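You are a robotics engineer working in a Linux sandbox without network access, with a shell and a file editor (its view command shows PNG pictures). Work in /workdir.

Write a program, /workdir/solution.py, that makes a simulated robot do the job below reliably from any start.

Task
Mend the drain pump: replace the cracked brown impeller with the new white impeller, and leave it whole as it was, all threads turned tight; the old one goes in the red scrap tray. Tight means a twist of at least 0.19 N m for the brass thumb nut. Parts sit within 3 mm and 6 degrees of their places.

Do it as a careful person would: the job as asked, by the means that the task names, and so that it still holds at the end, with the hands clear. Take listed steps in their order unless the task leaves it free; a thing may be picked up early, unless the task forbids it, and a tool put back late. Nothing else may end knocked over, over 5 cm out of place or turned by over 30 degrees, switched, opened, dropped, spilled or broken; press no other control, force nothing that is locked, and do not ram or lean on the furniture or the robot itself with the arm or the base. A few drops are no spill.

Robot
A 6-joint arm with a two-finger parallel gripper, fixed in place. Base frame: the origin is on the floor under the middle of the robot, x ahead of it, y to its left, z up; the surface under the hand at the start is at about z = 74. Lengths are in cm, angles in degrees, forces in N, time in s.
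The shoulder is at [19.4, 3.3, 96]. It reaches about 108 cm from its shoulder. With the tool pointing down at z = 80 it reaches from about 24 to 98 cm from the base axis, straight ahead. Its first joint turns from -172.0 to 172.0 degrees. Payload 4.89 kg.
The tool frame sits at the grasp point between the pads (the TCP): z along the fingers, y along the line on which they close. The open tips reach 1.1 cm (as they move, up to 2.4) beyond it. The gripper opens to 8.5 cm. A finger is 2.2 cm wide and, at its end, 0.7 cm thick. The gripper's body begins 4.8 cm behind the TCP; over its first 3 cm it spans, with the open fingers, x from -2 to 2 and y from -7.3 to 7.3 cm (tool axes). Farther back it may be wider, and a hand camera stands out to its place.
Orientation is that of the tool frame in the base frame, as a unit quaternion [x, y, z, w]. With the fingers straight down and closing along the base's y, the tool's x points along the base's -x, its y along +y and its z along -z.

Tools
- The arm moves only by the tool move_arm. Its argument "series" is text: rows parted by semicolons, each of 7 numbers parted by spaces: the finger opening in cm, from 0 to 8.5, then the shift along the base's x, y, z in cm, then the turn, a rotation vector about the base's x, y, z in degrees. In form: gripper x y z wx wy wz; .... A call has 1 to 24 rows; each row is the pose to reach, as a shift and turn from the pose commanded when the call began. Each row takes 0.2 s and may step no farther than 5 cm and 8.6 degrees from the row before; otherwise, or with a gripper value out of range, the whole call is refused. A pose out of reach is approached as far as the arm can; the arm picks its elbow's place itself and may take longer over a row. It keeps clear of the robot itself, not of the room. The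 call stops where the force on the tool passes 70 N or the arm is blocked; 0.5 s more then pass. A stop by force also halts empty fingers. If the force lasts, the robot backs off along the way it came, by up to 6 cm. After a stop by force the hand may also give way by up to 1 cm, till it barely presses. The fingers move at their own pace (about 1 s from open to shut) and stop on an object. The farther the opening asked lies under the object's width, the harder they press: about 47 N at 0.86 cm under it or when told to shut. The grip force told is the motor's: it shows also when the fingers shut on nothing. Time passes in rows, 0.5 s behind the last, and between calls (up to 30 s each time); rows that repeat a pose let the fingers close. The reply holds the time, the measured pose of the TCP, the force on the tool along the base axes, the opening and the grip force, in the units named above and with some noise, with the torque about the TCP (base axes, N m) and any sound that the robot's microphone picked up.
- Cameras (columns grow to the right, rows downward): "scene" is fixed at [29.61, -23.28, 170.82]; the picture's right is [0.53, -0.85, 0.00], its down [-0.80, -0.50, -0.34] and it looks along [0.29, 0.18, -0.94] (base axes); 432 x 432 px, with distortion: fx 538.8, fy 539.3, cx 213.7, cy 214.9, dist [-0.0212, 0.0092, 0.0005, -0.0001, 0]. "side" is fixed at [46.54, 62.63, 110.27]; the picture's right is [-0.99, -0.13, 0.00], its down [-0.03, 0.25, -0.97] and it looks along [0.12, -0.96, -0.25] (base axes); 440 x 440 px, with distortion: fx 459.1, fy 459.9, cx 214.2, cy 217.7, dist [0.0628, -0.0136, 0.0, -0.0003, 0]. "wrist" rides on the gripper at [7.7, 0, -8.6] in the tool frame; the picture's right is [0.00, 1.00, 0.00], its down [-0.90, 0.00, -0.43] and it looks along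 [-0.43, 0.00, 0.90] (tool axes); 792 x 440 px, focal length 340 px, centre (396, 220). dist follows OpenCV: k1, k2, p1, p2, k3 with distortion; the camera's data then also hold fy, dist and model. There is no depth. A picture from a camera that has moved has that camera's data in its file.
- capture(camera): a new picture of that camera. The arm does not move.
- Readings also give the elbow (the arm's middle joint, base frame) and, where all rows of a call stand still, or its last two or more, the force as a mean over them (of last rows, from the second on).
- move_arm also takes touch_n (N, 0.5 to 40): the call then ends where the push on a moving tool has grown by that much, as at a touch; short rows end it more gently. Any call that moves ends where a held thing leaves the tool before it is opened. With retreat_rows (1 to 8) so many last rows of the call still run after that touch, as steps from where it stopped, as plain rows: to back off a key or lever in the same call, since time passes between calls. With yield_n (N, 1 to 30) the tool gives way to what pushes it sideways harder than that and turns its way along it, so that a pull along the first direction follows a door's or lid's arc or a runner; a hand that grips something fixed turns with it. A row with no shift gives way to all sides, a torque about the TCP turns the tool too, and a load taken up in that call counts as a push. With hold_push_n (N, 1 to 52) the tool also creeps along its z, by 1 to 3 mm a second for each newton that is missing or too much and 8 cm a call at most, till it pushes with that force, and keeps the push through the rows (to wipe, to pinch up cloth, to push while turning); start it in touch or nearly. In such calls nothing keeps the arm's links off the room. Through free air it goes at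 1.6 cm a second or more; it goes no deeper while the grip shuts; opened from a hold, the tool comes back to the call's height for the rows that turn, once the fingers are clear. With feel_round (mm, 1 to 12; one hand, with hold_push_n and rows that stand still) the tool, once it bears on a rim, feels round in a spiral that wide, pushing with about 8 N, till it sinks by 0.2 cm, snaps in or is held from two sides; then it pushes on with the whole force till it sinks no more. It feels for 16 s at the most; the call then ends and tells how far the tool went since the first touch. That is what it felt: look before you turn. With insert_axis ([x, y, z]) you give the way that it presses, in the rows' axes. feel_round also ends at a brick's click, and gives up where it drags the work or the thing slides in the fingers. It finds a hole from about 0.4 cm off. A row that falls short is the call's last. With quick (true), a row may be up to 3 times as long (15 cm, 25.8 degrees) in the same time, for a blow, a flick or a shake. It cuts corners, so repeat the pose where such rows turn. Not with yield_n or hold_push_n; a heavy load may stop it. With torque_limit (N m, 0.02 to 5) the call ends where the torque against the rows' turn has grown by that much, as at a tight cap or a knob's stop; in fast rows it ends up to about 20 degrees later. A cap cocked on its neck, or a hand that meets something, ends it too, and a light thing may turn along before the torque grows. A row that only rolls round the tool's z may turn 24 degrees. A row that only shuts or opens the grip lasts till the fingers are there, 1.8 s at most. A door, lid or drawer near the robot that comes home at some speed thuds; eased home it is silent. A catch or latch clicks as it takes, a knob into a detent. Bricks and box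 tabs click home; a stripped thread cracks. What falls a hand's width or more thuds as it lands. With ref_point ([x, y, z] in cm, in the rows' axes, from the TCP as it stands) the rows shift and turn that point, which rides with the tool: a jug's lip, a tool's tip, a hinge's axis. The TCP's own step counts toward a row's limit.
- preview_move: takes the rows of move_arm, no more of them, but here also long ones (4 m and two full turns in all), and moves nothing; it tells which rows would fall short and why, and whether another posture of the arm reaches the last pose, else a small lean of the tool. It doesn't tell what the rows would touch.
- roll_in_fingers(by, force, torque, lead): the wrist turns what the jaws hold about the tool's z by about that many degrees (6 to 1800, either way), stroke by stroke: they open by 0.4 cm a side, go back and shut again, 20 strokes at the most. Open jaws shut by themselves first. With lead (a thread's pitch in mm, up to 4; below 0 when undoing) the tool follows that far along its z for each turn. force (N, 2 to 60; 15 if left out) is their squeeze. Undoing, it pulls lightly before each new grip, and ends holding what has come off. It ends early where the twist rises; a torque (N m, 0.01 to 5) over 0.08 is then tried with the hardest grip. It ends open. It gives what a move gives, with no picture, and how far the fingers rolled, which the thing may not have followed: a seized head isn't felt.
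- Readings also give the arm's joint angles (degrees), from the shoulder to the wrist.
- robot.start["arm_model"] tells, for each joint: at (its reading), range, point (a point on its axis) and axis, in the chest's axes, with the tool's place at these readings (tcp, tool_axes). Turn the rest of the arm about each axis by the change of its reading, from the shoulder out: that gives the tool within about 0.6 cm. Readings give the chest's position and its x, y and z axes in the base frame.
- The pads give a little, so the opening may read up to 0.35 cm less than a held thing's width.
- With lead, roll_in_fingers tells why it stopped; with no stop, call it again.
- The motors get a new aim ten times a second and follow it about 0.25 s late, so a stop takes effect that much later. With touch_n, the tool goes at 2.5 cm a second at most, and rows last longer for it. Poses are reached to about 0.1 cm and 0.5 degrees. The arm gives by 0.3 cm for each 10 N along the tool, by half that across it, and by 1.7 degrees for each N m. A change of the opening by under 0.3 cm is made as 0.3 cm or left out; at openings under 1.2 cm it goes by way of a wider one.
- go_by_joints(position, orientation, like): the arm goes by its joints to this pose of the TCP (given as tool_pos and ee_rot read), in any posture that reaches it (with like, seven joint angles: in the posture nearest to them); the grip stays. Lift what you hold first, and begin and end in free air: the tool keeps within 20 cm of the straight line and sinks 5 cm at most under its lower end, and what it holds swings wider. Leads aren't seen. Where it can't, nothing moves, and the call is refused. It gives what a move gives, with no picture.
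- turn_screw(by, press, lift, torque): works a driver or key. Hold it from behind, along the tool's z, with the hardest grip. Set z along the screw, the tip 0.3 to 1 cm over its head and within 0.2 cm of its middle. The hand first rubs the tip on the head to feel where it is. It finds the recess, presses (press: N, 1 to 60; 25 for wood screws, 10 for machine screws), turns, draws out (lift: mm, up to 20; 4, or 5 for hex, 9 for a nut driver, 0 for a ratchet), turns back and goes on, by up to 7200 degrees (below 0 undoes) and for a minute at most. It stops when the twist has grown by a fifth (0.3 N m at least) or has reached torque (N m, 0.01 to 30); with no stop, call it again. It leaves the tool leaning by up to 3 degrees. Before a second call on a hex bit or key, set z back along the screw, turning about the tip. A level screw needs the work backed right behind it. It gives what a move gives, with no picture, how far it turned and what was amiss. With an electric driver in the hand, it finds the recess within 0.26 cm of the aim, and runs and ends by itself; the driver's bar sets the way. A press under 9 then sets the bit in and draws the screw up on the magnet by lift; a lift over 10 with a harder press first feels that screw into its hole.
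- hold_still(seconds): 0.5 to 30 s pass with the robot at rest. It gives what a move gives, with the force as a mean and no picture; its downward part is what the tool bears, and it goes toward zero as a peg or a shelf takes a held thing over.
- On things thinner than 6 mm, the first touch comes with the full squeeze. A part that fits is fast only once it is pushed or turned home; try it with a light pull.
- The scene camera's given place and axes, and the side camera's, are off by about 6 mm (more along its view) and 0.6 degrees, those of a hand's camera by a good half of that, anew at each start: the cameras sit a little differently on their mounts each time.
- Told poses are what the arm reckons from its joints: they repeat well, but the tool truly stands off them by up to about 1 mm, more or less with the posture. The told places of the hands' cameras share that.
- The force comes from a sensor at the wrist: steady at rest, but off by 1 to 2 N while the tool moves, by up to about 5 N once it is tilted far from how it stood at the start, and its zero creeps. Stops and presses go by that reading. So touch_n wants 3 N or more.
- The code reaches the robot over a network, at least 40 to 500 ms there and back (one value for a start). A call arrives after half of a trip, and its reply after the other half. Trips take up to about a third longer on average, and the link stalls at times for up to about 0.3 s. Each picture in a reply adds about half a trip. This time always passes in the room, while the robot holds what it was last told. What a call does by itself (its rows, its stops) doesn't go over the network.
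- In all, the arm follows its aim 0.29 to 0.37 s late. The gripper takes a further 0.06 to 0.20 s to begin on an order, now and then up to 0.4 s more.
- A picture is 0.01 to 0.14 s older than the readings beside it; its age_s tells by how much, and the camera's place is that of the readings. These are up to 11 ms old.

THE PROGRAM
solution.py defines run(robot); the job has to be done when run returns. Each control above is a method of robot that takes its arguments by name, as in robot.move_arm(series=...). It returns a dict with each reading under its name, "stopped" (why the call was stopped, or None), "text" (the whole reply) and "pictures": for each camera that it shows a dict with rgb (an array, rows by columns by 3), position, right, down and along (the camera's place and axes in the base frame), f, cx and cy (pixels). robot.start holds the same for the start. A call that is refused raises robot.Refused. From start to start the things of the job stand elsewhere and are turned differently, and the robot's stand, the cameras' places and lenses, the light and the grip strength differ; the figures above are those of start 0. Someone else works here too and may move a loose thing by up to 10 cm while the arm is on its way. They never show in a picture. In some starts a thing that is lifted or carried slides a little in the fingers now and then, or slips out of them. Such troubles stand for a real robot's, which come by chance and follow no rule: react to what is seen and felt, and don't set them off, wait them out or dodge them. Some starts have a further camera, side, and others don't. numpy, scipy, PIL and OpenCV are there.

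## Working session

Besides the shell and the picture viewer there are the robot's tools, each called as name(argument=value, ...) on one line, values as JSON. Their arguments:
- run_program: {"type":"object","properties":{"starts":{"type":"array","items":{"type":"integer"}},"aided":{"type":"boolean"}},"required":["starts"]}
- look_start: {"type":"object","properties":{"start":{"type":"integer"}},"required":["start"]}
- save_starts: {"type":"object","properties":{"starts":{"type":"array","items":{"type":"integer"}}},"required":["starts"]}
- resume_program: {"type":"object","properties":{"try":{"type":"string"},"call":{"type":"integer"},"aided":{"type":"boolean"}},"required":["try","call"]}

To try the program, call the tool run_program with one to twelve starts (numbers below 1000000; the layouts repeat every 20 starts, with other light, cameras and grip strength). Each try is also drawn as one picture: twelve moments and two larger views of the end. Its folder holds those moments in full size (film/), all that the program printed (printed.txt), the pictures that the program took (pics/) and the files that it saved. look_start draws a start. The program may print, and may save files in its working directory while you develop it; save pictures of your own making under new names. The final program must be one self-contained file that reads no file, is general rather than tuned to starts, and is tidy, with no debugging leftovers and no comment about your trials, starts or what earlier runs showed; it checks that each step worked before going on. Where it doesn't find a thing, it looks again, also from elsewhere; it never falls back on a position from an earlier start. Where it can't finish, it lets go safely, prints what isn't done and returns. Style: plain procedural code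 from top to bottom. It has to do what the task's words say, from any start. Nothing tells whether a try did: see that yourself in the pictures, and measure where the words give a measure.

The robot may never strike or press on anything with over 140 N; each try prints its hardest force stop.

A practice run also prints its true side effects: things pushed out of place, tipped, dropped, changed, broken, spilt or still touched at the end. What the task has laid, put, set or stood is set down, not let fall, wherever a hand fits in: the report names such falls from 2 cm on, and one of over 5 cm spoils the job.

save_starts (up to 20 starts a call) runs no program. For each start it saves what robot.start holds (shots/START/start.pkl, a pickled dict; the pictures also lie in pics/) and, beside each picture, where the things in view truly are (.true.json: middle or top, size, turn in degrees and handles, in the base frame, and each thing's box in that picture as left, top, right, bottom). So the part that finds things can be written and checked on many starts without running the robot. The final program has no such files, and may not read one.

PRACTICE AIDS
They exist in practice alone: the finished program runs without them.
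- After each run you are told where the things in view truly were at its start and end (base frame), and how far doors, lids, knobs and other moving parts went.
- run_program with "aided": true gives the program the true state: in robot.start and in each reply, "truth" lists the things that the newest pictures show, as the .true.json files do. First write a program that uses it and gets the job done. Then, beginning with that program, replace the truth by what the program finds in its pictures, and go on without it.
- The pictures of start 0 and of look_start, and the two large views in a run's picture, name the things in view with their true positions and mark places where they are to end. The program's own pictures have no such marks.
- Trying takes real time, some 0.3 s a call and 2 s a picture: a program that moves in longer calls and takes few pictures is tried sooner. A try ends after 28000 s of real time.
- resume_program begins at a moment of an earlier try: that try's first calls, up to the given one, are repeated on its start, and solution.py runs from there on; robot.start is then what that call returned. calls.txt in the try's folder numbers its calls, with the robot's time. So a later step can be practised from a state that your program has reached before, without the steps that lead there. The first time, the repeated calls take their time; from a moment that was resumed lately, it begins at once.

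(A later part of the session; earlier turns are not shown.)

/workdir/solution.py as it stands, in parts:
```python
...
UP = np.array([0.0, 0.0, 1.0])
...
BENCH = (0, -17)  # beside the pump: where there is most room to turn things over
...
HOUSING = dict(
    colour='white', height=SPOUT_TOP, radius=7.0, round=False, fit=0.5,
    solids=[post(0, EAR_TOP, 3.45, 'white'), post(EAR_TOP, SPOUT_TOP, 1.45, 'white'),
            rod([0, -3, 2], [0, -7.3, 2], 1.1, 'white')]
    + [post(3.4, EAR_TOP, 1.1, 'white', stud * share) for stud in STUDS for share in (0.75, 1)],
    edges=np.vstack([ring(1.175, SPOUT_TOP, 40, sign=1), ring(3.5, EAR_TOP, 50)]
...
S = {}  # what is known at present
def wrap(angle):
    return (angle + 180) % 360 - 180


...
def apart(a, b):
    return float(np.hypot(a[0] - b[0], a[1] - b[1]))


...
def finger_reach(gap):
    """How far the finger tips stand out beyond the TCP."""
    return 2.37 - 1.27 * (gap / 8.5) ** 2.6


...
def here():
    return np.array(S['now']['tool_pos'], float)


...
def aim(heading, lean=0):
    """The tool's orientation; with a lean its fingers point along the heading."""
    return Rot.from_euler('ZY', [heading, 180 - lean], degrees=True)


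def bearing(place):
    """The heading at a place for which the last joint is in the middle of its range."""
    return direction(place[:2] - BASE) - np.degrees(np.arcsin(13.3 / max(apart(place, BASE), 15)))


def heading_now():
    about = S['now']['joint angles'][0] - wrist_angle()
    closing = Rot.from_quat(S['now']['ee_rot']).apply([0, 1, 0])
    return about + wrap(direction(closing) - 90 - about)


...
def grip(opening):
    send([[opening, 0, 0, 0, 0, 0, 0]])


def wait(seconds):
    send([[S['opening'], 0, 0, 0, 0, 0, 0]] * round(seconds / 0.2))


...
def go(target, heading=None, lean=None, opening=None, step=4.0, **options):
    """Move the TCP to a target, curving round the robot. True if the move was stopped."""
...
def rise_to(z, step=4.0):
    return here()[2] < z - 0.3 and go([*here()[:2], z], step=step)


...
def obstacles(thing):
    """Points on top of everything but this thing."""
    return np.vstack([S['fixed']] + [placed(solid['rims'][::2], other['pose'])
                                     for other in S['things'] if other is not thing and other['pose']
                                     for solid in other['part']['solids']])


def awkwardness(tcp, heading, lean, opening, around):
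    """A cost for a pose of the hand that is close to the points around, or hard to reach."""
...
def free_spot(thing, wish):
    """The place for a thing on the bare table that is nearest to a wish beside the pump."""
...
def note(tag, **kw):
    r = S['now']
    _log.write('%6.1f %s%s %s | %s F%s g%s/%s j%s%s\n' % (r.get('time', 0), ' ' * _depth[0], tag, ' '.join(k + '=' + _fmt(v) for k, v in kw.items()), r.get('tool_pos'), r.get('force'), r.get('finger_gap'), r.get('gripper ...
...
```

```bash
cd /workdir/dev && cat p4_job.py
```

```text
# ---------------------------------------------------------------- finding

def find_pump():
    """Find the pump, learn how the wrist camera sits and how high the table is, and map the table."""
    scene = S['robot'].start['pictures'].get('scene')
    lookouts = [guess[:2] for guess in pump_guesses(make_view(scene))[:1]] if scene else []
    lookouts += [BASE + 58 * turned(angle)[:2, 0] for angle in (15, 55, -25, 90, -65, 35, -5)]
    for lookout in lookouts:
        S['mount'] = np.zeros(6)
        for guess in pump_guesses(look_over(lookout))[:1]:
            views = [look_over(guess, swing) for swing in (60, 0)]
            if any(calibrate(views, closer) > 0.6 for closer in pump_guesses(views[1])[:1]):
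                return measure_pump(views)
    raise RuntimeError('the pump is nowhere to be seen')


def measure_pump(views):
    heading = usual_heading()
    for swing, ahead, z in ((110, 3, 13), (60, 7, 20), (-60, -3, 20), (-110, 3, 13), (0, 3, 13)):
        go(S['pump'][0] + ahead * turned(heading + swing)[:, 0] + z * UP, heading + swing)
        wait(0.2)
        views.append(look())
    calibrate(views, [*S['pump'][0][:2], heading - 90])
    go(beside_pump(0, 0, SPOUT_TOP + 5), heading, opening=1.5)
    wait(0.6)
    if not feel_down(6):
        raise RuntimeError('the top of the pump is not where it is seen')
    S['table'] = here()[2] - finger_reach(1.5) - SPOUT_TOP - DECK
    if calibrate(views, [*S['pump'][0][:2], heading - 90]) < 0.7:
        raise RuntimeError('the pump cannot be measured')
    map_table(views + [look_over(beside_pump(x, -17)) for x in (16, -16)])


def places_of_twins(thing):
    return [other['pose'][0] for other in S['things'] if other is not thing and other['part'] is thing['part']]


def seen_on_table(thing, lookout):
    """True if the thing shows on the table from a lookout, and a view from another side bears it out."""
    part, view = thing['part'], look_over(lookout)
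    fits = [match(view, part, spot) for spot in spots_of(view, part, here())
            if all(apart(spot, place) > 1.8 for place in places_of_twins(thing))]
    middles = [middle_of(part, pose) for score, pose in fits if score > 0.6]
    note('seen', fits=[(score, middle_of(part, pose)) for score, pose in fits if score > 0.45])
    for middle in sorted(middles, key=lambda middle: apart(middle, lookout))[:3]:
        for swing in (40, -40):
            score, pose = match(look_over(middle, swing), part, middle)
            if score > 0.65 and apart(middle_of(part, pose), middle) < 1.5:
                if not thing['pose']:
                    S['fixed'] = S['fixed'][np.hypot(*(S['fixed'] - middle).T[:2]) > part['radius'] + 1.5]
                thing.update(pose=pose, level=S['table'])
                return True
    return False


def seen_on_pump(thing):
    """True if the thing has come to rest on top of the pump."""
    views = [look_over(S['pump'][0], swing) for swing in (75, -75, 0)]
    score, pose = match_on_pump(views, thing['part'], places_of_twins(thing))
    note('on_pump', score=score, pose=pose, mid=middle_of(thing['part'], pose) - S['pump'][0])
    if score > 0.6:
        lowest = min(placed(solid['rims'], pose)[:, 2].min() for solid in thing['part']['solids'])
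        thing.update(pose=pose, level=max(lowest, S['pump'][0][2]))
    return score > 0.6


def search(thing):
    """Look for a thing around its last place, on the pump, and from place after place over the table."""
    lookouts = [beside_pump(x, y) for x, y in ((8, -12), (8, 4), (20, 14), (-4, 14), (-22, 4),
                                               (-18, -16), (24, -16), (0, -26))]
    for _ in range(2):
        if thing['pose'] and (seen_on_table(thing, thing['pose'][0]) or seen_on_pump(thing)):
            return
        if any(seen_on_table(thing, lookout) for lookout in lookouts):
            return
    raise RuntimeError(f"the {thing['name']} is nowhere to be seen")


def best_heading(thing, place, headings):
    """Of these headings, the one that leaves the hand most room around a part standing at a place."""
    part, around = thing['part'], obstacles(thing)
    if apart(place, S['pump'][0]) < 1:
        return usual_heading()
    return min(headings, key=lambda heading: abs(wrap(heading - headings[0])) / 100
               + awkwardness(place + part['grip'] * UP, heading, 0, part['open'], around))


def grip_heading(thing):
    place, axes = thing['pose']
    if thing['part']['round']:
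        return best_heading(thing, place, usual_heading() + np.arange(0, 360, 15))
    return best_heading(thing, place, direction(axes[:, 1]) + np.array([0, 30, -30, 60, -60, 90, -90]))


def ready_to_take(thing):
    return tilt_of(thing['pose']) < 10 and apart(thing['pose'][0], BASE) < REACH


def study(thing):
    """Look at a thing from close above its last place. True if it is there."""
    part, pose = thing['part'], thing['pose']
    middle = middle_of(part, pose)
    heading = grip_heading(thing) if ready_to_take(thing) else direction(middle[:2] - BASE)
    z = max(thing['level'] + part['grip'] + 7, S['table'] + 17.5)
    travel(np.r_[within(middle, REACH - 1), z], heading, opening=part['open'] if ready_to_take(thing) else 8.5)
    view = look()
    fitted, share = fit_edges(view, part, pose)
    note('look', share=share, overlap=overlap(view, part, fitted))
    if (tilt_of(pose) > 3 or share < part['fit'] or apart(fitted[0], pose[0]) > 0.3
            or overlap(view, part, fitted) < 0.45):
        score, fitted = match(view, part, middle)
        if score < 0.65 or thing['level'] > S['table']:
            return False
    if tilt_of(fitted) > 10:
        reverse = (part is NUT or part is STRAINER) and fitted[1][:, 2] @ pose[1][:, 2] < 0
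    else:
        reverse = part is STRAINER and not spokes_on_top(view, fitted)
    if reverse:
        fitted = placed(part['height'] * UP, fitted), fitted[1] @ turned(0, 180)
    thing['pose'] = fitted
    return True


# ---------------------------------------------------------------- taking and putting

def holding():
    """True if the fingers press on something."""
    return S['now']['gripper_force'] > 3 and S['now']['finger_gap'] > 0.5


def squeeze(thing, width, slack=0.35):
    """Shut the fingers on a thing, no harder than it needs. True if they hold it at about that width."""
    grip(max(width - thing['part']['bite'], 0))
    while S['now']['gripper_force'] < 12 and S['opening'] > max(width - slack - 0.3, 0):
        grip(max(S['opening'] - 0.3, 0))
    S['held'] = thing if holding() and abs(S['now']['finger_gap'] - width) < slack else None
    return bool(S['held'])


def let_go(opening, back=3.0):
    """Open the fingers and draw them back along their length."""
    grip(opening)
    S['held'] = None
    go(here() - back * aim(heading_now(), lean_now()).apply(UP), step=2)


def still_held(stopped):
    """After a move: True if it ran its course with the thing in the fingers."""
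    if stopped or not holding():
        wait(1.4)
    if not holding():
        print(f"The {S['held']['name']} has slipped out of the fingers.")
        S['held'] = None
    return bool(S['held']) and not stopped


def take(thing):
    """Grip an upright thing from above, making sure on the way down that it stays put."""
    part, heading = thing['part'], grip_heading(thing)
    for over in (4.5, 4.5, 0):
        target = thing['pose'][0] + (part['grip'] + over) * UP
        stopped = over and here()[2] > target[2] + 0.5 and go([*target[:2], here()[2]], heading, 0, part['open'])
        stopped = stopped or go(target, heading, 0, step=2 if over else 0.5, **({} if over else {'touch_n': 8}))
        fitted, share = fit_edges(look(), part, thing['pose'])
        if stopped or share < 0.7 * part['fit'] or apart(fitted[0], thing['pose'][0]) > 0.25:
            let_go(part['open'], 4.5 - over + 1)
            return False
        thing['pose'] = fitted
    settle(thing['pose'][0] + part['grip'] * UP, heading)
    if not squeeze(thing, part['width']):
        let_go(part['open'])
        return False
    thing['turn'] = direction(thing['pose'][1][:, 0]) - heading
    return True


def fingers_on(point, width, heading, lean, depth):
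    """The TCP for which the finger tips, shut to a width, reach by a depth beyond a point."""
    return point - (finger_reach(width) - depth) * aim(heading, lean).apply(UP)


def plan_turn(thing):
    """How to take a thing by its waist: heading, lean, the lean in which to put it down, and depth.
    The leans turn it upright, or on its side if it is upside down, provided that there is room."""
    part, pose, around = thing['part'], thing['pose'], obstacles(thing)
    height, width = part['waist']
    waist, tilt, foot = placed(height * UP, pose), tilt_of(pose), direction(-pose[1][:, 2])
    wanted = 0 if tilt < part['sway'] else tilt if tilt < 110 else tilt - 90
    ways = [(foot, 1), (foot + 180, -1)] if 25 < tilt < 155 else [(angle, 1) for angle in range(0, 360, 15)]
    plans = []
    for (heading, way), lean in product(ways, range(-42, 29, 7)):
        floor = thing['level'] + 0.25 + 1.1 * abs(np.sin(np.radians(lean)))
        depth = min(1.1, (waist[2] - floor) / np.cos(np.radians(lean)))
        final = np.clip(lean - way * wanted, -58, 30)
        short = wanted - abs(final - lean)
        turns = short < part['sway'] and tilt > 25
        cost = (awkwardness(fingers_on(waist, width, heading, lean, depth), heading, lean, width + 2.2, around)
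                + 0.04 * abs(lean) + 20 * max(0.8 - depth, 0) + (0.1 * short if turns else 6)
                + 5 * sum(abs(wrap(heading - angle)) + abs(lean - other) < 25 for angle, other in thing['failed']))
        plans.append((cost, heading, lean, final if turns else lean, depth))
    note('plan', plan=min(plans))
    return min(plans)[1:]


def take_by_waist(thing, heading, lean, depth):
    """Grip a thing however it lies, and lift it a little. True if it is held."""
    part, pose = thing['part'], thing['pose']
    height, width = part['waist']
    tcp = fingers_on(placed(height * UP, pose), width, heading, lean, depth)
    back = -5 * aim(heading, lean).apply(UP)
    if travel(tcp + back, heading, lean, width + 2.2, over=20):
        return False
    view = look()
    score, shift = climb(lambda x: overlap(view, part, (pose[0] + x, pose[1])), np.zeros(3), [0.3, 0.3, 0], 3)
    note('again', score=score, shift=shift)
    if score < 0.45 or np.linalg.norm(shift) > 1.5:
        return False
    go(tcp + shift + back, heading, lean)
    go(tcp + shift, heading, lean, step=0.5, touch_n=6)
    note('reached', short=here() - tcp - shift)
    if np.linalg.norm(here() - tcp - shift) < depth + 0.5 and squeeze(thing, width, 1.5):
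        if not go(here() + 1.5 * UP, step=0.5, touch_n=15) and holding():
            return True
    let_go(width + 2.2, 5)
    return False


def stand_up(thing):
    """Move a thing that lies, or is out of place or reach, to where there is room, turning it on the way."""
    part, pose, around = thing['part'], thing['pose'], obstacles(thing)
    height, width = part['waist']
    heading, lean, final, depth = plan_turn(thing)
    if not take_by_waist(thing, heading, lean, depth):
        thing['failed'].append((heading, lean))
        return
    thing['failed'].clear()
    spot = free_spot(thing, BENCH)
    axis = (aim(heading, lean).inv()).apply(pose[1][:, 2])
    options = []
    for heading in bearing(spot) + np.array([90, -90, 75, -75, 105, -105]):
        up = aim(heading, final).apply(axis)
        left = resting(part, S['table'], *spot[:2], direction(up), np.degrees(np.arccos(np.clip(up[2], -1, 1))))
        tcp = fingers_on(np.r_[spot[:2], placed(height * UP, left)[2]], width, heading, final, depth)
        cost = awkwardness(tcp, heading, final, width + 2.2, around)
        cost += awkwardness(tcp, direction(-up), 21, width + 2.2, around) if tilt_of(left) > 30 else 0
        options.append((cost, heading, tcp, left))
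    _, heading, tcp, left = min(options, key=lambda option: option[0])
    stopped = travel(tcp + 3 * UP, heading, final, over=22)
    if not still_held(False):
        return
    if stopped and apart(here(), tcp) > 1:
        raise RuntimeError(f"the way with the {thing['name']} is blocked")
    feel_down(6, 5)
    note('release', off=here() - tcp)
    let_go(width + 2.2, 5)
    thing.update(pose=left if tilt_of(left) > 30 else (spot, np.eye(3)), level=S['table'])


def make_ready(thing):
    """See to it that a thing stands upright and in reach, wherever it is and however it lies."""
    for _ in range(12):
        if not study(thing):
            search(thing)
            if thing['level'] > S['table']:
                stand_up(thing)
        elif ready_to_take(thing):
            return
        else:
            stand_up(thing)
    raise RuntimeError(f"the {thing['name']} cannot be stood up")


def fetch(thing):
    for _ in range(8):
        make_ready(thing)
        if take(thing):
            return
    raise RuntimeError(f"the {thing['name']} cannot be picked up")


def carry(place, heading):
    """Carry what is held over the pump's top, to have its underside at a place. True if it got there."""
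    part = S['held']['part']
    top = DECK + (SPOUT_TOP if part is NUT else STUD_TOP) + 1
    return still_held(travel(place + part['grip'] * UP, heading,
                             over=top + part['grip'] - finger_reach(S['opening'])))


def set_down(thing, place):
    """Lower the thing from just above a place until it stands, and let go. True if it did."""
    part = thing['part']
    for force in (4, 8, 14):
        touched = feel_down(here()[2] - part['grip'] - place[2] + 2, force)
        if not still_held(False):
            return False
        if here()[2] - part['grip'] - place[2] < 0.3:
            break
    if not touched or here()[2] - part['grip'] - place[2] > 0.8:
        return False
    let_go(part['open'])
    thing.update(pose=(place, turned(heading_now() + thing['turn'])), level=place[2])
    return True


def park(thing):
    """Put the held thing down on a free spot of the table."""
    for attempt in range(6):
        if not S['held']:
            fetch(thing)
        spot = free_spot(thing, thing['wish'])
        if carry(spot + 1.2 * UP, usual_heading()) and set_down(thing, spot):
            return
        if S['held']:
            S['fixed'] = np.vstack([S['fixed'], spot + TRAY_RIM * UP])
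    raise RuntimeError(f"the {thing['name']} cannot be put down")


def find_tray():
    lookouts = [S['tray']] * 2 if 'tray' in S else []
    for lookout in lookouts + [beside_pump(x, y) for x in (-24, 0, 24) for y in (8, -12, 18)]:
        ahead = 5 * turned(direction(lookout[:2] - BASE))[:, 0]
        if (middle := tray_middle(look_over(lookout + ahead))) is not None:
            S['tray'] = middle
            return
    raise RuntimeError('the scrap tray is nowhere to be seen')


def over_tray():
    """True if the tray's floor shows all round the place where the held thing is to stand."""
    view = look()
    pixels = project(view, S['tray'] + ring(3.3, 0, 36)[:, :3])[None]
    red, bare = (sample(view[name], pixels).sum() for name in ('red', 'table'))
    return red > 8 and bare < 1


def scrap(thing):
    """Take the old impeller out and stand it in the tray."""
    find_tray()
    for _ in range(6):
        if not S['held']:
            fetch(thing)
        if not carry(S['tray'] + (TRAY_RIM + 1) * UP, usual_heading()):
            continue
        if over_tray() and carry(S['tray'] + 1.2 * UP, usual_heading()) and over_tray():
            if set_down(thing, S['tray']):
                return
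        elif S['held']:
            find_tray()
    raise RuntimeError('the old impeller cannot be put in the tray')


# ---------------------------------------------------------------- fitting

def offer(thing, seat, mouth, heading):
    """Bring the thing just gripped exactly over its seat, its underside at the height of the mouth.
    False if it has moved in the fingers, or left them, on the way."""
    part = thing['part']
    give = 0 if part is NUT else 1.5
    gripped = here()
    if not still_held(go(gripped + 0.5 * UP, step=1)):
        return False
    view = look()
    pose, share = fit_edges(view, part, (thing['pose'][0] + here() - gripped, thing['pose'][1]), give)
    if share < 0.6 * part['fit'] or tilt_of(pose) > 4:
        return False
    axes, place = eye(view)
    hold = axes @ (pose[0] - place), axes @ pose[1]
    upper = dict(part, edges=part['edges'][part['edges'][:, 2] > 1])
    seen = project(view, placed(upper['edges'][:, :3], fit_edges(view, upper, pose, give, 0.3)[0]))
    if not part['round']:
        heading = heading_now() + wrap(direction(seat[1][:, 0]) - direction(pose[1][:, 0]))
    target = np.r_[seat[0][:2], mouth + part['grip']]
    if not carry(target + (2.5 - part['grip']) * UP, heading):
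        return False
    for over in (2.5, 0, 0):
        if over == 0 and here()[2] > target[2] + 1:
            if not still_held(go(target, heading, step=0.5, touch_n=5)):
                return False
        settle(target + over * UP, heading)
        view = look()
        axes, place = eye(view)
        pose = place + hold[0] @ axes, axes.T @ hold[1]
        fitted, share = fit_edges(view, upper, pose, give, 0.3)
        slide = np.linalg.norm(project(view, placed(upper['edges'][:, :3], fitted)) - seen, axis=1).mean()
        note('offer', share=share, slide=slide, tilt=tilt_of(pose), off=pose[0] - here())
        if share < 0.5 * part['fit'] or slide > 1.5:
            if still_held(False):
                print(f"The {thing['name']} has moved in the fingers.")
            return False
        target = np.r_[seat[0][:2], mouth] + here() - pose[0]
        if not part['round']:
            heading = heading_now() + wrap(direction(seat[1][:, 0]) - direction(pose[1][:, 0]))
    settle(target, heading)
    return True


def sink(depth, slack):
    """Lower what is offered until it stops within the slack of the depth, feeling round for
    the way in if it stops short. True if it went in."""
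    start, heading = here(), heading_now()
    for shift in np.vstack([np.zeros(3), ring(0.07, 0, 6)[:, :3], ring(0.14, 0, 8)[:, :3]]):
        if shift.any():
            go([*here()[:2], min(here()[2] + 0.4, start[2])], step=1)
            settle(np.r_[(start + shift)[:2], here()[2]], heading)
        for force in (4, 8):
            touched = feel_down(here()[2] - start[2] + depth + 0.5, force)
            note('sink', short=here()[2] - start[2] + depth, shift=shift)
            if not still_held(False):
                return False
            if here()[2] - start[2] + depth < slack:
                return touched
    go(start, step=1)
    return False


def install(thing, seat, mouth):
    """Put a loose part into its seat in the pump and see that it sits there."""
    part = thing['part']
    for _ in range(6):
        fetch(thing)
        if offer(thing, seat, mouth, usual_heading()) and sink(mouth - seat[0][2], 0.15):
            let_go(part['open'], 5)
            thing.update(pose=seat, level=seat[0][2])
            fitted, share = fit_edges(look(), part, seat)
            note('seated', share=share, off=fitted[0] - seat[0])
            if share > 0.7 * part['fit'] and apart(fitted[0], seat[0]) < 0.2:
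                return
        elif S['held']:
            park(thing)
    raise RuntimeError(f"the {thing['name']} does not go into its seat")


# ---------------------------------------------------------------- nuts

def caught():
    """Draw the gripped nut up gently. True if its thread holds it back."""
    return go(here() + 0.9 * UP, step=0.15, touch_n=4)


def unscrew(nut):
    """Undo a nut stroke by stroke, pulling lightly, until it comes off in the fingers."""
    above = nut['pose'][0] + (NUT['grip'] + 4.5) * UP
    heading = bearing(above) - 165
    travel(above, heading, opening=LOOSE)
    for over in (4.5, 0):
        go(nut['pose'][0] + (NUT['grip'] + over) * UP, heading, step=0.5, touch_n=8)
        settle(np.r_[nut['pose'][0][:2], here()[2]], heading)
        fitted, share = fit_edges(look(), NUT, nut['pose'])
        note('stud', share=share, off=fitted[0] - nut['pose'][0])
        if share > NUT['fit'] and apart(fitted[0], nut['pose'][0]) < 0.15:
            nut['pose'] = nut['seat'] = fitted
    for stroke in range(14):
        lift = PITCH * 330 / 360
        height = nut['seat'][0][2] + min(stroke * lift, 0.6)
        go(np.r_[nut['seat'][0][:2], height + NUT['grip']], heading)
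        free = S['now']['force'][2]
        first = 24 if stroke == 0 else 0
        if first:
            spin(first, opening=SHUT, pace=8)
        spin(330 - first, lift + 0.3, SHUT)
        note('undo', free=free)
        if not holding():
            raise RuntimeError('a nut cannot be gripped')
        if stroke > 3 and S['now']['force'][2] > free - 3 and not caught():
            S['held'] = nut
            return
        spin(wrist_angle() - 165, -0.3, LOOSE)
    raise RuntimeError('a nut does not come off')


def regrip(nut, turned_by):
    """Open, turn back for a whole stroke and centre the fingers on a nut that is on its stud."""
    spin(wrist_angle() + 165, opening=LOOSE)
    up = max(0.55 - turned_by * PITCH / 360, 0)
    go(nut['seat'][0] + (NUT['grip'] + up) * UP, bearing(nut['seat'][0]) + 165)


def start_thread(nut):
    """Turn the nut that sits on the stud's tip until a light pull shows that the thread has caught."""
    for _ in range(3):
        spin(wrist_angle() - 165, -PITCH, SHUT, hold_push_n=5, torque_limit=0.2)
        note('started')
        if caught():
            return True
        if not feel_down(1.5) or here()[2] > nut['seat'][0][2] + NUT['grip'] + 0.7:
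            return False
        regrip(nut, 0)
    grip(SHUT)
    return False


def nudge_tight(proofs):
    """Turn on in small steps, feeling the twist. True once the nut has borne a tight twist
    so many times; False if it is still slack."""
    twists = []
    while wrist_angle() < 166:
        spin(-4, opening=SHUT)
        twists.append(S['now']['moment'][2])
        if sum(twist >= TIGHT for twist in twists[-3:]) >= proofs:
            note('tight', twists=twists)
            return True
        if len(twists) > 4 and max(twists[-5:]) < 0.1:
            break
    note('slack', twists=twists)
    return False


def run_down(nut):
    """Screw a started nut down until it is tight."""
    turned_by = 330
    for _ in range(24):
        if wrist_angle() > 120:
            regrip(nut, turned_by)
        before = wrist_angle()
        stopped = spin(before - 160, (before - 160) * PITCH / 360, SHUT,
                       23.5 if turned_by < 1750 else 14.5, torque_limit=0.2)
        note('do', turned=turned_by)
        if not holding():
            break
        if (stopped or turned_by > 2300) and nudge_tight(2):
            return let_go(LOOSE, 4.5)
        turned_by += wrist_angle() - before
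    raise RuntimeError('a nut does not get tight')


def screw_on(nut):
    """Put a loose nut back on its stud and tighten it."""
    seat = nut['seat']
    mouth = S['pump'][0][2] + STUD_TOP + 0.5
    for _ in range(6):
        fetch(nut)
        if (offer(nut, seat, mouth, bearing(seat[0]) + 165)
                and sink(mouth - seat[0][2] - 0.6, 0.14) and start_thread(nut)):
            S['held'] = None
            nut.update(pose=seat, level=seat[0][2])
            return run_down(nut)
        if S['held']:
            park(nut)
    raise RuntimeError('a nut does not go on its stud')


def check_nut(nut):
    """See that a nut is down on the housing, and feel that it is still tight."""
    tcp = nut['seat'][0] + NUT['grip'] * UP
    heading = bearing(tcp) + 60
    travel(tcp + 4.5 * UP, heading, opening=LOOSE)
    go(tcp, heading, step=0.5, touch_n=8)
    settle(tcp, heading)
    fitted, share = fit_edges(look(), NUT, nut['seat'])
    note('check', share=share, off=fitted[0] - nut['seat'][0])
    if nudge_tight(1):
        let_go(LOOSE, 4.5)
    else:
        run_down(nut)
    if share < NUT['fit'] or apart(fitted[0], nut['seat'][0]) > 0.2:
        raise RuntimeError('a nut is tight, but is not seen to be down on the housing')


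# ---------------------------------------------------------------- the job

def add_thing(name, part, wish, seat=None):
    """Note a loose thing: the spot beside the pump where it is best put down, and its seat in the pump."""
    pose = seat and (beside_pump(*seat), S['pump'][1])
    S['things'].append(dict(name=name, part=part, wish=wish, pose=pose, seat=pose,
                            level=pose and pose[0][2], turn=-90, failed=[]))
    return S['things'][-1]


def mend(todo):
    find_pump()
    nuts = [add_thing('nut', NUT, (14 + 7 * k, -11), [*stud[:2], EAR_TOP]) for k, stud in enumerate(STUDS)]
    housing = add_thing('housing', HOUSING, (-20, -13), [0, 0, 0])
    strainer = add_thing('strainer', STRAINER, (-14.5, 0), [0, 0, 0])
    old = add_thing('old impeller', impeller('brown'), BENCH, [0, 0, BORE_FLOOR])
    new = add_thing('new impeller', impeller('white'), BENCH)
    search(new)
    if not ready_to_take(new):
        make_ready(new)
    todo.pop(0)

    for nut in nuts:
        unscrew(nut)
        park(nut)
    todo.pop(0)
    for thing in (housing, strainer):
        fetch(thing)
        park(thing)
    todo.pop(0)
    scrap(old)
    todo.pop(0)

    deck = S['pump'][0][2]
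    install(new, old['seat'], deck + 0.9)
    todo.pop(0)
    install(strainer, strainer['seat'], deck + 1.0)
    install(housing, housing['seat'], deck + 2.2)
    todo.pop(0)
    for nut in nuts:
        screw_on(nut)
    for nut in nuts:
        check_nut(nut)
    todo.pop(0)


def clear_hands():
    """Put down what is still held, open the fingers and lift the hand out of the way."""
    if S['held'] and abs(lean_now()) < 3:
        with suppress(RuntimeError):
            park(S['held'])
    if S['held']:
        feel_down(here()[2] - S['table'])
    let_go(min(S['now']['finger_gap'] + 1.5, 8.5))
    rise_to(S['table'] + HIGH)


def run(robot):
    S.update(robot=robot, now=robot.start, opening=8.5, held=None, things=[], mount=np.zeros(6), table=74.0)
    todo = ['find the pump and the new impeller', 'take the nuts off', 'take the housing and the strainer off',
            'put the old impeller in the scrap tray', 'put the new impeller in',
            'put the strainer and the housing back', 'screw the nuts on tight']
    try:
        mend(todo)
        print('The pump is mended.')
    except (RuntimeError, robot.Refused) as trouble:
        print(f"Stopped, as {trouble}. Not done: {'; '.join(todo)}.")
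    clear_hands()
```

```bash
cd /workdir/dev && cat p5_debug.py p6_mischief.py mk.sh mkm.sh lg.sh show.py ed.py
```

```text
# ================= development only
import pickle, traceback, functools, time as _time
np.set_printoptions(precision=2, suppress=True, linewidth=200)
_log = open('log.txt', 'w'); _depth = [0]; _n = [0]
def _fmt(v):
    if isinstance(v, dict): return v.get('name', 'd')
    if isinstance(v, (float, np.floating)): return '%.2f' % v
    if isinstance(v, np.ndarray): return str(v) if v.size < 7 else 'A'
    if isinstance(v, tuple) and len(v) == 2 and getattr(v[1], 'shape', 0) == (3, 3): return 'P(%s t%.0f y%.1f)' % (v[0], tilt_of(v), direction(v[1][:, 0]))
    if isinstance(v, (tuple, list)): return '(' + ','.join(_fmt(x) for x in v[:45]) + ')'
    return str(v)
def note(tag, **kw):
    r = S['now']
    _log.write('%6.1f %s%s %s | %s F%s g%s/%s j%s%s\n' % (r.get('time', 0), ' ' * _depth[0], tag, ' '.join(k + '=' + _fmt(v) for k, v in kw.items()), r.get('tool_pos'), r.get('force'), r.get('finger_gap'), r.get('gripper_force'), round(r['joint angles'][-1]), ' STOP' if r.get('stopped') else '')); _log.flush()
def _wrap(name, enter=True):
    f = globals()[name]
    def g(*a, **k):
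        if enter: note('>' + name, a=a)
        _depth[0] += 1
        try: r = f(*a, **k)
        finally: _depth[0] -= 1
        note('<' + name, r=r, **({'pose': a[0]['pose']} if a and isinstance(a[0], dict) and 'pose' in a[0] else {}))
        return r
    globals()[name] = g
for _f in 'find_pump search stand_up park scrap install unscrew screw_on check_nut'.split(): _wrap(_f)
for _f in 'calibrate study take carry set_down offer start_thread over_tray tray_middle'.split(): _wrap(_f, False)
def look():
    pic = S['robot'].capture(camera='wrist')['pictures']['wrist']; v = make_view(pic, S['now']); _n[0] += 1
    pickle.dump(dict(pic=pic, r={k: x for k, x in S['now'].items() if k not in ('pictures', 'truth')}, mount=S['mount'], table=S['table'], pump=S.get('pump')), open('%03d_%d.pkl' % (_n[0], S['now'].get('time', 0)), 'wb'))
    return v
_send = send
def send(rows, **o):
    z0 = here(); st = _send(rows, **o)
    if st and 'touch_n' in o and np.linalg.norm(here() - z0) < .15: note('EARLY ' + S['now']['stopped'][:150], f=o['touch_n'])
    if st and 'touch_n' not in o and 'torque_limit' not in o: note('STOPPED ' + S['now']['stopped'][:110])
    if S['now'].get('heard'): note('HEARD ' + str(S['now']['heard']))
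    return st
_fit = fit_edges
def fit_edges(view, part, pose, *a):
    r = _fit(view, part, pose, *a)
    if r[1] < part['fit']: note('lowfit', share=r[1], d=r[0][0] - pose[0], n=_n[0])
    return r
_map = map_table
def map_table(views):
    _map(views); note('map', table=S['table'], mount=S['mount'], pump=S['pump']); np.save('fixed.npy', (S['fixed'] - S['pump'][0]) @ S['pump'][1])
_run = run
def run(robot):
    try: _run(robot)
    except Exception: print(traceback.format_exc()[-400:]); _log.write(traceback.format_exc()); _log.flush()
    print('t', S['now'].get('time'))


# ================= practice: drop things on purpose
_travel = travel; _M = {}
def travel(target, heading, lean=0, opening=None, over=15.0):
    import sys
    th = S.get('held')
    if 'rng' not in _M: _M['rng'] = np.random.default_rng(int(S['robot'].start['pictures']['wrist']['rgb'].sum()))
    rng = _M['rng']
    caller = [f.name for f in traceback.extract_stack()]
    if th and 'offer' in caller and th['name'] not in _M and MODE:
        _M[th['name']] = 1; op = S['opening']; part = th['part']
        rise_to(S['table'] + over + 2.3, 2.5)
        if MODE == 'topple':
            ln = -rng.uniform(55, 70); p = free_spot(th) + np.r_[rng.uniform(-2, 2, 2), 0]
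            around = obstacles(th); z = S['table'] + rng.uniform(6, 8) + (2 if part is HOUSING else 0)
            hs = sorted(bearing(p) + rng.uniform(-150, 150, 12), key=lambda h: awkwardness(np.r_[p[:2], z], h, ln, 6, around) > 0)
            d = -(part['grip'] - part['height'] / 2) * aim(hs[0], ln).apply(UP) * [1, 1, 0]
            go(np.r_[p[:2], S['table'] + 22] + d, hs[0], ln); go(np.r_[p[:2], z] + d, hs[0], ln)
        else:
            f = rng.uniform(.45, 1); p = here() * (1 - f) + f * np.array(target); go(np.r_[p[:2], here()[2]], heading_now() + f * wrap(heading - heading_now()))
        note('MISCHIEF ' + th['name']); grip(op + 3.5 if op < 4.5 else 8.4); wait(.4); rise_to(S['table'] + 22); go(here(), None, 0); grip(op)
        return True
    return _travel(target, heading, lean, opening, over)
cd /workdir/dev; cat p1_model.py p2_vision.py > vis.py
cat p1_model.py p2_vision.py p3_move.py p4_job.py > full.py
cat full.py p5_debug.py > ../solution.py
cd /workdir/dev; sh mk.sh; (cat p6_mischief.py; echo "MODE = '$1'") >> ../solution.py
#!/bin/sh
# lg.sh run from to  : compact log
awk -v a=$2 -v b=$3 '$1+0>=a && $1+0<=b' /workdir/runs/$1/log.txt | grep -v " undo \| stud " | sed 's/  */ /g; s/\[ /[/g; s/ \]/]/g; s/, /,/g' | cut -c1-${4:-175}
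import sys,glob,pickle,cv2,numpy as np
from ds import mont
import vis
from vis import *
np.set_printoptions(precision=2,suppress=True,linewidth=200)
def get(run,n):
    f=glob.glob(f'/workdir/runs/{run}/{n:03d}_*.pkl')[0]; d=pickle.load(open(f,'rb'))
    S.update(mount=d['mount'],table=d['table'],pump=d['pump'],now=d['r'])
    v=make_view(d['pic'],d['r']); v['rgb']=d['pic']['rgb']; v['r']=d['r']; return v
def crop(v,pt,half=60,sc=4,draw=()):
    c=project(v,pt).astype(int); im=np.pad(v['rgb'],((300,300),(300,300),(0,0)))
    x0,y0=c[0]-half,c[1]-half
    im=cv2.resize(im[y0+300:y0+300+2*half,x0+300:x0+300+2*half],None,fx=sc,fy=sc,interpolation=cv2.INTER_CUBIC)
    for px,col in draw:
        for p in np.reshape(px,(-1,2)):
            q=((p-[x0,y0]+.5)*sc-.5).round().astype(int); cv2.circle(im,tuple(int(a) for a in q),1,col,-1)
    return im
if __name__=='__main__':
    run=sys.argv[1]; cols=int(sys.argv[2]); sc=float(sys.argv[3])
    mont([get(run,int(n))['rgb'] for n in sys.argv[4:]],cols,sc)
def sub(f,*pairs):
    s=open('/workdir/dev/'+f).read()
    for a,b in zip(pairs[::2],pairs[1::2]):
        assert s.count(a)==1,(s.count(a),a)
        s=s.replace(a,b)
    open('/workdir/dev/'+f,'w').write(s)
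```

```bash
cd /workdir/dev && cat > p6_mischief.py <<'EOF'


# ================= practice: drop things on purpose, to test the recovery
_travel = travel; _M = {}
def travel(target, heading, lean=0, opening=None, over=15.0):
    th = S.get('held')
    if 'rng' not in _M: _M['rng'] = np.random.default_rng(int(S['robot'].start['pictures']['wrist']['rgb'].sum()))
    rng = _M['rng']
    caller = [f.name for f in traceback.extract_stack()]
    if th and 'carry' in caller and 'clear_hands' not in caller and apart(here(), target) > 3 and _M.get(id(th), 0) < 1 and rng.random() < .4:
        _M[id(th)] = 1; op = S['opening']; part = th['part']
        z = max(S['table'] + over + finger_reach(op), target[2]); up = max(z - here()[2], 0); far = apart(here(), target)
        wide = min(part['width'] + 1.5, 8.4)
        if MODE == 'topple':
            rise_to(z, 2.5); ln = -rng.uniform(50, 58); p = free_spot(th, BENCH) + np.r_[rng.uniform(-2, 2, 2), 0]
            around = obstacles(th); zz = S['table'] + rng.uniform(6, 8) + (2 if part is HOUSING else 0)
            hs = sorted(bearing(p) + rng.uniform(-150, 150, 12), key=lambda h: awkwardness(np.r_[p[:2], zz], h, ln, 6, around) > 0)
            d = -(part['grip'] - part['height'] / 2) * aim(hs[0], ln).apply(UP) * [1, 1, 0]
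            go(np.r_[p[:2], S['table'] + 24] + d, hs[0], ln); go(np.r_[p[:2], zz] + d, hs[0], ln, step=.5, touch_n=15)
            note('MISCHIEF ' + th['name']); grip(wide); wait(.4); rise_to(S['table'] + 24); go(here(), None, 0)
        else:
            d = rng.uniform(2, 16) if rng.random() < .6 else up + far - rng.uniform(0, 9)
            if d < up:
                go(here() + d * UP, step=2.5); note('MISCHIEF ' + th['name']); grip(wide); wait(.4); rise_to(z)
            else:
                rise_to(z, 2.5); f = min((d - up) / far, 1); p = here() * (1 - f) + f * np.array(target)
                go(np.r_[p[:2], z], heading_now() + f * wrap(heading - heading_now()))
                note('MISCHIEF ' + th['name']); go(np.r_[target[:2], z], heading, opening=wide); wait(.4)
        rise_to(S['table'] + 24); grip(op)
        return True
    return _travel(target, heading, lean, opening, over)
EOF
sh mkm.sh drop && python -c "import ast;ast.parse(open('/workdir/solution.py').read())" && tail -3 ../solution.py
```

```text
        return True
    return _travel(target, heading, lean, opening, over)
MODE = 'drop'
```

run_program(starts=[20,21,22,23,24,25,26,27])

```text
start 20: the program ran to its end; ended at 1433 s after 850 calls; force stops 0; side effects: none; picture: runs/015_start20/film.png
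truly, at the start (base frame, cm): new white impeller middle [65.9, -23.8, 77.0], turned -25.0 degrees; blue lint strainer middle [55.5, -25.0, 81.7], turned -90.0 degrees; grey pump housing middle [54.9, -25.0, 83.4], turned -90.0 degrees; brass thumb nut middle [60.6, -25.0, 84.8], turned -90.0 degrees; brass thumb nut middle [53.4, -20.4, 84.8], turned -90.0 degrees; brass thumb nut middle [53.4, -29.6, 84.8], turned -90.0 degrees; scrap top [63.5, 2.0, 74.4], turned -90.0 degrees
truly, at the end (base frame, cm): new white impeller middle [55.5, -25.0, 79.8], turned -53.0 degrees; blue lint strainer middle [55.5, -25.0, 81.7], turned 153.0 degrees; grey pump housing middle [55.8, -25.4, 83.4], turned 25.0 degrees; brass thumb nut middle [60.6, -25.0, 84.8], turned 17.0 degrees; brass thumb nut middle [53.4, -20.4, 84.8], turned -87.0 degrees; brass thumb nut middle [53.4, -29.6, 84.8], turned 19.0 degrees; cracked brown impeller middle [63.6, 2.1, 77.4], turned -89.0 degrees; scrap top [63.5, 2.0, 74.4], turned -90.0 degrees; wooden impeller stand middle [59.5, -48.7, 75.4], turned -90.0 degrees; leaflet middle [85.1, -12.7, 87.3], turned -103.0 degrees; red scrap tray middle [63.5, 2.0, 75.7], turned -90.0 degrees
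The nut has slipped out of the fingers.
The new impeller has slipped out of the fingers.
The strainer has slipped out of the fingers.
The housing has slipped out of the fingers.
The pump is mended.
t 1432.5

start 21: the program ran to its end; ended at 1481 s after 767 calls; force stops 0; side effects: none; picture: runs/015_start21/film.png
truly, at the start (base frame, cm): new white impeller middle [78.7, 23.7, 77.0], turned -81.0 degrees; blue lint strainer middle [64.0, 21.6, 81.7], turned -45.0 degrees; grey pump housing middle [63.6, 21.1, 83.4], turned -45.0 degrees; brass thumb nut middle [67.6, 25.2, 84.8], turned -45.0 degrees; brass thumb nut middle [59.2, 23.3, 84.8], turned -45.0 degrees; brass thumb nut middle [65.7, 16.8, 84.8], turned -45.0 degrees; scrap top [50.6, 46.3, 74.4], turned -45.0 degrees; red scrap tray middle [50.6, 46.3, 75.7], turned -45.0 degrees
truly, at the end (base frame, cm): new white impeller middle [64.0, 21.6, 79.8], turned -60.0 degrees; blue lint strainer middle [64.0, 21.5, 81.7], turned -45.0 degrees; grey pump housing middle [63.6, 21.2, 83.4], turned -45.0 degrees; brass thumb nut middle [67.6, 25.2, 84.8], turned 13.0 degrees; brass thumb nut middle [59.2, 23.3, 84.8], turned 110.0 degrees; brass thumb nut middle [65.7, 16.8, 84.8], turned 100.0 degrees; cracked brown impeller middle [50.6, 46.4, 77.4], turned -45.0 degrees; scrap top [50.6, 46.3, 74.4], turned -45.0 degrees; wooden impeller stand middle [83.6, 7.6, 75.4], turned -45.0 degrees; leaflet middle [82.7, 47.1, 87.3], turned -49.0 degrees; red scrap tray middle [50.6, 46.3, 75.7], turned -45.0 degrees
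The nut has slipped out of the fingers.
The new impeller has slipped out of the fingers.
The nut has slipped out of the fingers.
The pump is mended.
t 1480.9

start 22: the program ran to its end; ended at 1868 s after 898 calls; force stops 0; side effects: none; picture: runs/015_start22/film.png
truly, at the start (base frame, cm): new white impeller middle [88.2, 22.7, 75.8], turned -149.0 degrees; blue lint strainer middle [64.0, 21.6, 81.7], turned -45.0 degrees; grey pump housing middle [63.6, 21.1, 83.4], turned -45.0 degrees; brass thumb nut middle [67.6, 25.2, 84.8], turned -45.0 degrees; brass thumb nut middle [59.2, 23.3, 84.8], turned -45.0 degrees; brass thumb nut middle [65.7, 16.8, 84.8], turned -45.0 degrees; scrap top [50.6, 46.3, 74.4], turned -45.0 degrees
truly, at the end (base frame, cm): new white impeller middle [64.0, 21.5, 79.8], turned -68.0 degrees; blue lint strainer middle [63.9, 21.5, 81.7], turned -45.0 degrees; grey pump housing middle [63.5, 21.1, 83.4], turned -46.0 degrees; brass thumb nut middle [67.6, 25.2, 84.8], turned 93.0 degrees; brass thumb nut middle [59.2, 23.3, 84.8], turned 157.0 degrees; brass thumb nut middle [65.7, 16.8, 84.8], turned 153.0 degrees; cracked brown impeller middle [50.6, 46.5, 77.4], turned -45.0 degrees; scrap top [50.6, 46.3, 74.4], turned -45.0 degrees; wooden impeller stand middle [85.0, 18.3, 75.4], turned -39.0 degrees; leaflet middle [79.2, 52.4, 87.3], turned -46.0 degrees; red scrap tray middle [50.6, 46.3, 75.7], turned -45.0 degrees
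The nut has slipped out of the fingers.
The nut has slipped out of the fingers.
The nut has slipped out of the fingers.
The housing has slipped out of the fingers.
The pump is mended.
t 1868.2

start 23: the program ran to its end; ended at 1358 s after 769 calls; force stops 0; side effects: none; picture: runs/015_start23/film.png
truly, at the start (base frame, cm): new white impeller middle [34.3, 39.0, 77.0], turned -68.0 degrees; grey pump housing middle [30.0, 54.9, 83.4], turned 0.0 degrees; brass thumb nut middle [30.0, 60.6, 84.8], turned 0.0 degrees; brass thumb nut middle [25.4, 53.3, 84.8], turned 0.0 degrees; brass thumb nut middle [34.6, 53.3, 84.8], turned 0.0 degrees; scrap top [3.0, 63.5, 74.4], turned 0.0 degrees
truly, at the end (base frame, cm): new white impeller middle [30.0, 55.4, 79.8], turned -68.0 degrees; blue lint strainer middle [30.0, 55.5, 81.7], turned 1.0 degrees; grey pump housing middle [30.1, 54.9, 83.4], turned 0.0 degrees; brass thumb nut middle [30.0, 60.6, 84.8], turned 101.0 degrees; brass thumb nut middle [25.4, 53.3, 84.8], turned 157.0 degrees; brass thumb nut middle [34.6, 53.3, 84.8], turned 146.0 degrees; cracked brown impeller middle [3.0, 63.6, 77.4], turned 3.0 degrees; scrap top [3.0, 63.5, 74.4], turned 0.0 degrees; wooden impeller stand middle [53.8, 59.5, 75.4], turned 0.0 degrees; leaflet middle [20.5, 86.8, 87.3], turned 5.0 degrees; red scrap tray middle [3.0, 63.5, 75.7], turned 0.0 degrees
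The nut has slipped out of the fingers.
The housing has slipped out of the fingers.
The old impeller has slipped out of the fingers.
The nut has slipped out of the fingers.
The nut has moved in the fingers.
The nut has moved in the fingers.
The nut has moved in the fingers.
The pump is mended.
t 1358.0

start 24: the program ran to its end; ended at 1451 s after 779 calls; force stops 0; side effects: none; picture: runs/015_start24/film.png
truly, at the start (base frame, cm): new white impeller middle [97.6, 24.7, 77.0], turned -169.0 degrees; blue lint strainer middle [74.6, 25.1, 81.7], turned -45.0 degrees; grey pump housing middle [74.2, 24.7, 83.4], turned -45.0 degrees; brass thumb nut middle [78.2, 28.7, 84.8], turned -45.0 degrees; brass thumb nut middle [69.8, 26.8, 84.8], turned -45.0 degrees; brass thumb nut middle [76.3, 20.3, 84.8], turned -45.0 degrees; scrap top [61.2, 49.9, 74.4], turned -45.0 degrees
truly, at the end (base frame, cm): new white impeller middle [74.5, 25.1, 79.8], turned 162.0 degrees; blue lint strainer middle [74.6, 25.1, 81.7], turned -51.0 degrees; grey pump housing middle [74.1, 24.7, 83.4], turned -45.0 degrees; brass thumb nut middle [78.2, 28.7, 84.8], turned 39.0 degrees; brass thumb nut middle [69.8, 26.8, 84.8], turned 137.0 degrees; brass thumb nut middle [76.3, 20.3, 84.8], turned 121.0 degrees; cracked brown impeller middle [61.2, 50.2, 77.4], turned -40.0 degrees; scrap top [61.2, 50.0, 74.4], turned -44.0 degrees; wooden impeller stand middle [94.2, 11.1, 75.4], turned -45.0 degrees; leaflet middle [87.4, 55.5, 87.3], turned -49.0 degrees; red scrap tray middle [61.2, 50.0, 75.7], turned -44.0 degrees
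The housing has slipped out of the fingers.
The strainer has slipped out of the fingers.
The old impeller has slipped out of the fingers.
The new impeller has slipped out of the fingers.
The nut has slipped out of the fingers.
The pump is mended.
t 1450.6

start 25: the program ran to its end; ended at 637 s after 363 calls; force stops 0; side effects: none; picture: runs/015_start25/film.png
truly, at the start (base frame, cm): new white impeller middle [66.9, -29.3, 77.0], turned 148.0 degrees; blue lint strainer middle [55.5, -20.0, 81.7], turned -90.0 degrees; grey pump housing middle [54.9, -20.0, 83.4], turned -90.0 degrees; brass thumb nut middle [60.6, -20.0, 84.8], turned -90.0 degrees; brass thumb nut middle [53.4, -15.4, 84.8], turned -90.0 degrees; brass thumb nut middle [53.4, -24.6, 84.8], turned -90.0 degrees; cracked brown impeller middle [55.5, -20.0, 79.8], turned -90.0 degrees; scrap top [63.5, 7.0, 74.4], turned -90.0 degrees; red scrap tray middle [63.5, 7.0, 75.7], turned -90.0 degrees
truly, at the end (base frame, cm): new white impeller middle [66.9, -29.3, 77.0], turned 148.0 degrees; blue lint strainer middle [25.3, 5.9, 75.7], turned 135.0 degrees; grey pump housing middle [41.9, 0.0, 77.4], turned -93.0 degrees; brass thumb nut middle [44.6, -34.0, 74.8], turned -68.0 degrees; brass thumb nut middle [44.6, -41.0, 74.8], turned -68.0 degrees; brass thumb nut middle [44.6, -48.0, 74.8], turned -112.0 degrees; cracked brown impeller middle [55.5, -20.0, 79.8], turned -90.0 degrees; scrap top [63.6, 7.5, 74.4], turned -90.0 degrees
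The nut has slipped out of the fingers.
The strainer has slipped out of the fingers.
The strainer has slipped out of the fingers.
Stopped, as the strainer is nowhere to be seen. Not done: take the housing and the strainer off; put the old impeller in the scrap tray; put the new impeller in; put the strainer and the housing back; screw the nuts on tight.
t 636.7

start 26: the program ran to its end; ended at 762 s after 438 calls; force stops 0; side effects: dp cracked on the floor; picture: runs/015_start26/film.png
truly, at the start (base frame, cm): new white impeller middle [73.2, 9.0, 77.0], turned -10.0 degrees; blue lint strainer middle [64.0, 21.6, 81.7], turned -45.0 degrees; grey pump housing middle [63.6, 21.1, 83.4], turned -45.0 degrees; brass thumb nut middle [67.6, 25.2, 84.8], turned -45.0 degrees; brass thumb nut middle [59.2, 23.3, 84.8], turned -45.0 degrees; brass thumb nut middle [65.7, 16.8, 84.8], turned -45.0 degrees; cracked brown impeller middle [64.0, 21.6, 79.8], turned -45.0 degrees; scrap top [50.6, 46.3, 74.4], turned -45.0 degrees; red scrap tray middle [50.6, 46.3, 75.7], turned -45.0 degrees
truly, at the end (base frame, cm): new white impeller middle [73.2, 9.0, 77.0], turned -10.0 degrees; blue lint strainer middle [53.4, 32.1, 75.7], turned -45.0 degrees; grey pump housing middle [40.3, 26.2, 77.4], turned -49.0 degrees; brass thumb nut middle [66.2, 4.0, 74.8], turned -23.0 degrees; brass thumb nut middle [71.0, -1.1, 74.8], turned -52.0 degrees; brass thumb nut middle [76.1, -6.0, 74.8], turned -22.0 degrees; cracked brown impeller middle [22.2, -12.6, 1.8], turned 90.0 degrees; scrap top [50.6, 46.3, 74.4], turned -45.0 degrees
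The nut has slipped out of the fingers.
The old impeller has slipped out of the fingers.
The old impeller has slipped out of the fingers.
The old impeller has slipped out of the fingers.
Stopped, as the old impeller is nowhere to be seen. Not done: put the old impeller in the scrap tray; put the new impeller in; put the strainer and the housing back; screw the nuts on tight.
t 761.9

start 27: the program ran to its end; ended at 423 s after 286 calls; force stops 0; side effects: none; picture: runs/015_start27/film.png
truly, at the start (base frame, cm): new white impeller middle [75.2, 38.1, 77.0], turned -99.0 degrees; blue lint strainer middle [60.5, 32.2, 81.7], turned -45.0 degrees; grey pump housing middle [60.1, 31.8, 83.4], turned -45.0 degrees; brass thumb nut middle [64.1, 35.8, 84.8], turned -45.0 degrees; brass thumb nut middle [55.7, 33.9, 84.8], turned -45.0 degrees; brass thumb nut middle [62.2, 27.4, 84.8], turned -45.0 degrees; cracked brown impeller middle [60.5, 32.2, 79.8], turned -45.0 degrees; scrap top [47.0, 56.9, 74.4], turned -45.0 degrees; red scrap tray middle [47.0, 56.9, 75.7], turned -45.0 degrees
truly, at the end (base frame, cm): new white impeller middle [75.2, 38.1, 77.0], turned -99.0 degrees; blue lint strainer middle [60.5, 32.2, 81.7], turned -45.0 degrees; grey pump housing middle [60.1, 31.7, 83.4], turned -45.0 degrees; brass thumb nut middle [62.8, 15.2, 74.8], turned -23.0 degrees; brass thumb nut middle [62.5, 17.8, 75.2], turned 77.0 degrees; brass thumb nut middle [62.2, 27.4, 84.8], turned -45.0 degrees; cracked brown impeller middle [60.5, 32.2, 79.8], turned -45.0 degrees; scrap top [47.0, 56.9, 74.4], turned -45.0 degrees; wooden impeller stand middle [80.1, 18.2, 75.4], turned -45.0 degrees; leaflet middle [83.0, 59.8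, 87.3], turned -47.0 degrees
The nut has slipped out of the fingers.
The nut has slipped out of the fingers.
Stopped, as the nut is nowhere to be seen. Not done: take the nuts off; take the housing and the strainer off; put the old impeller in the scrap tray; put the new impeller in; put the strainer and the housing back; screw the nuts on tight.
t 422.9
```

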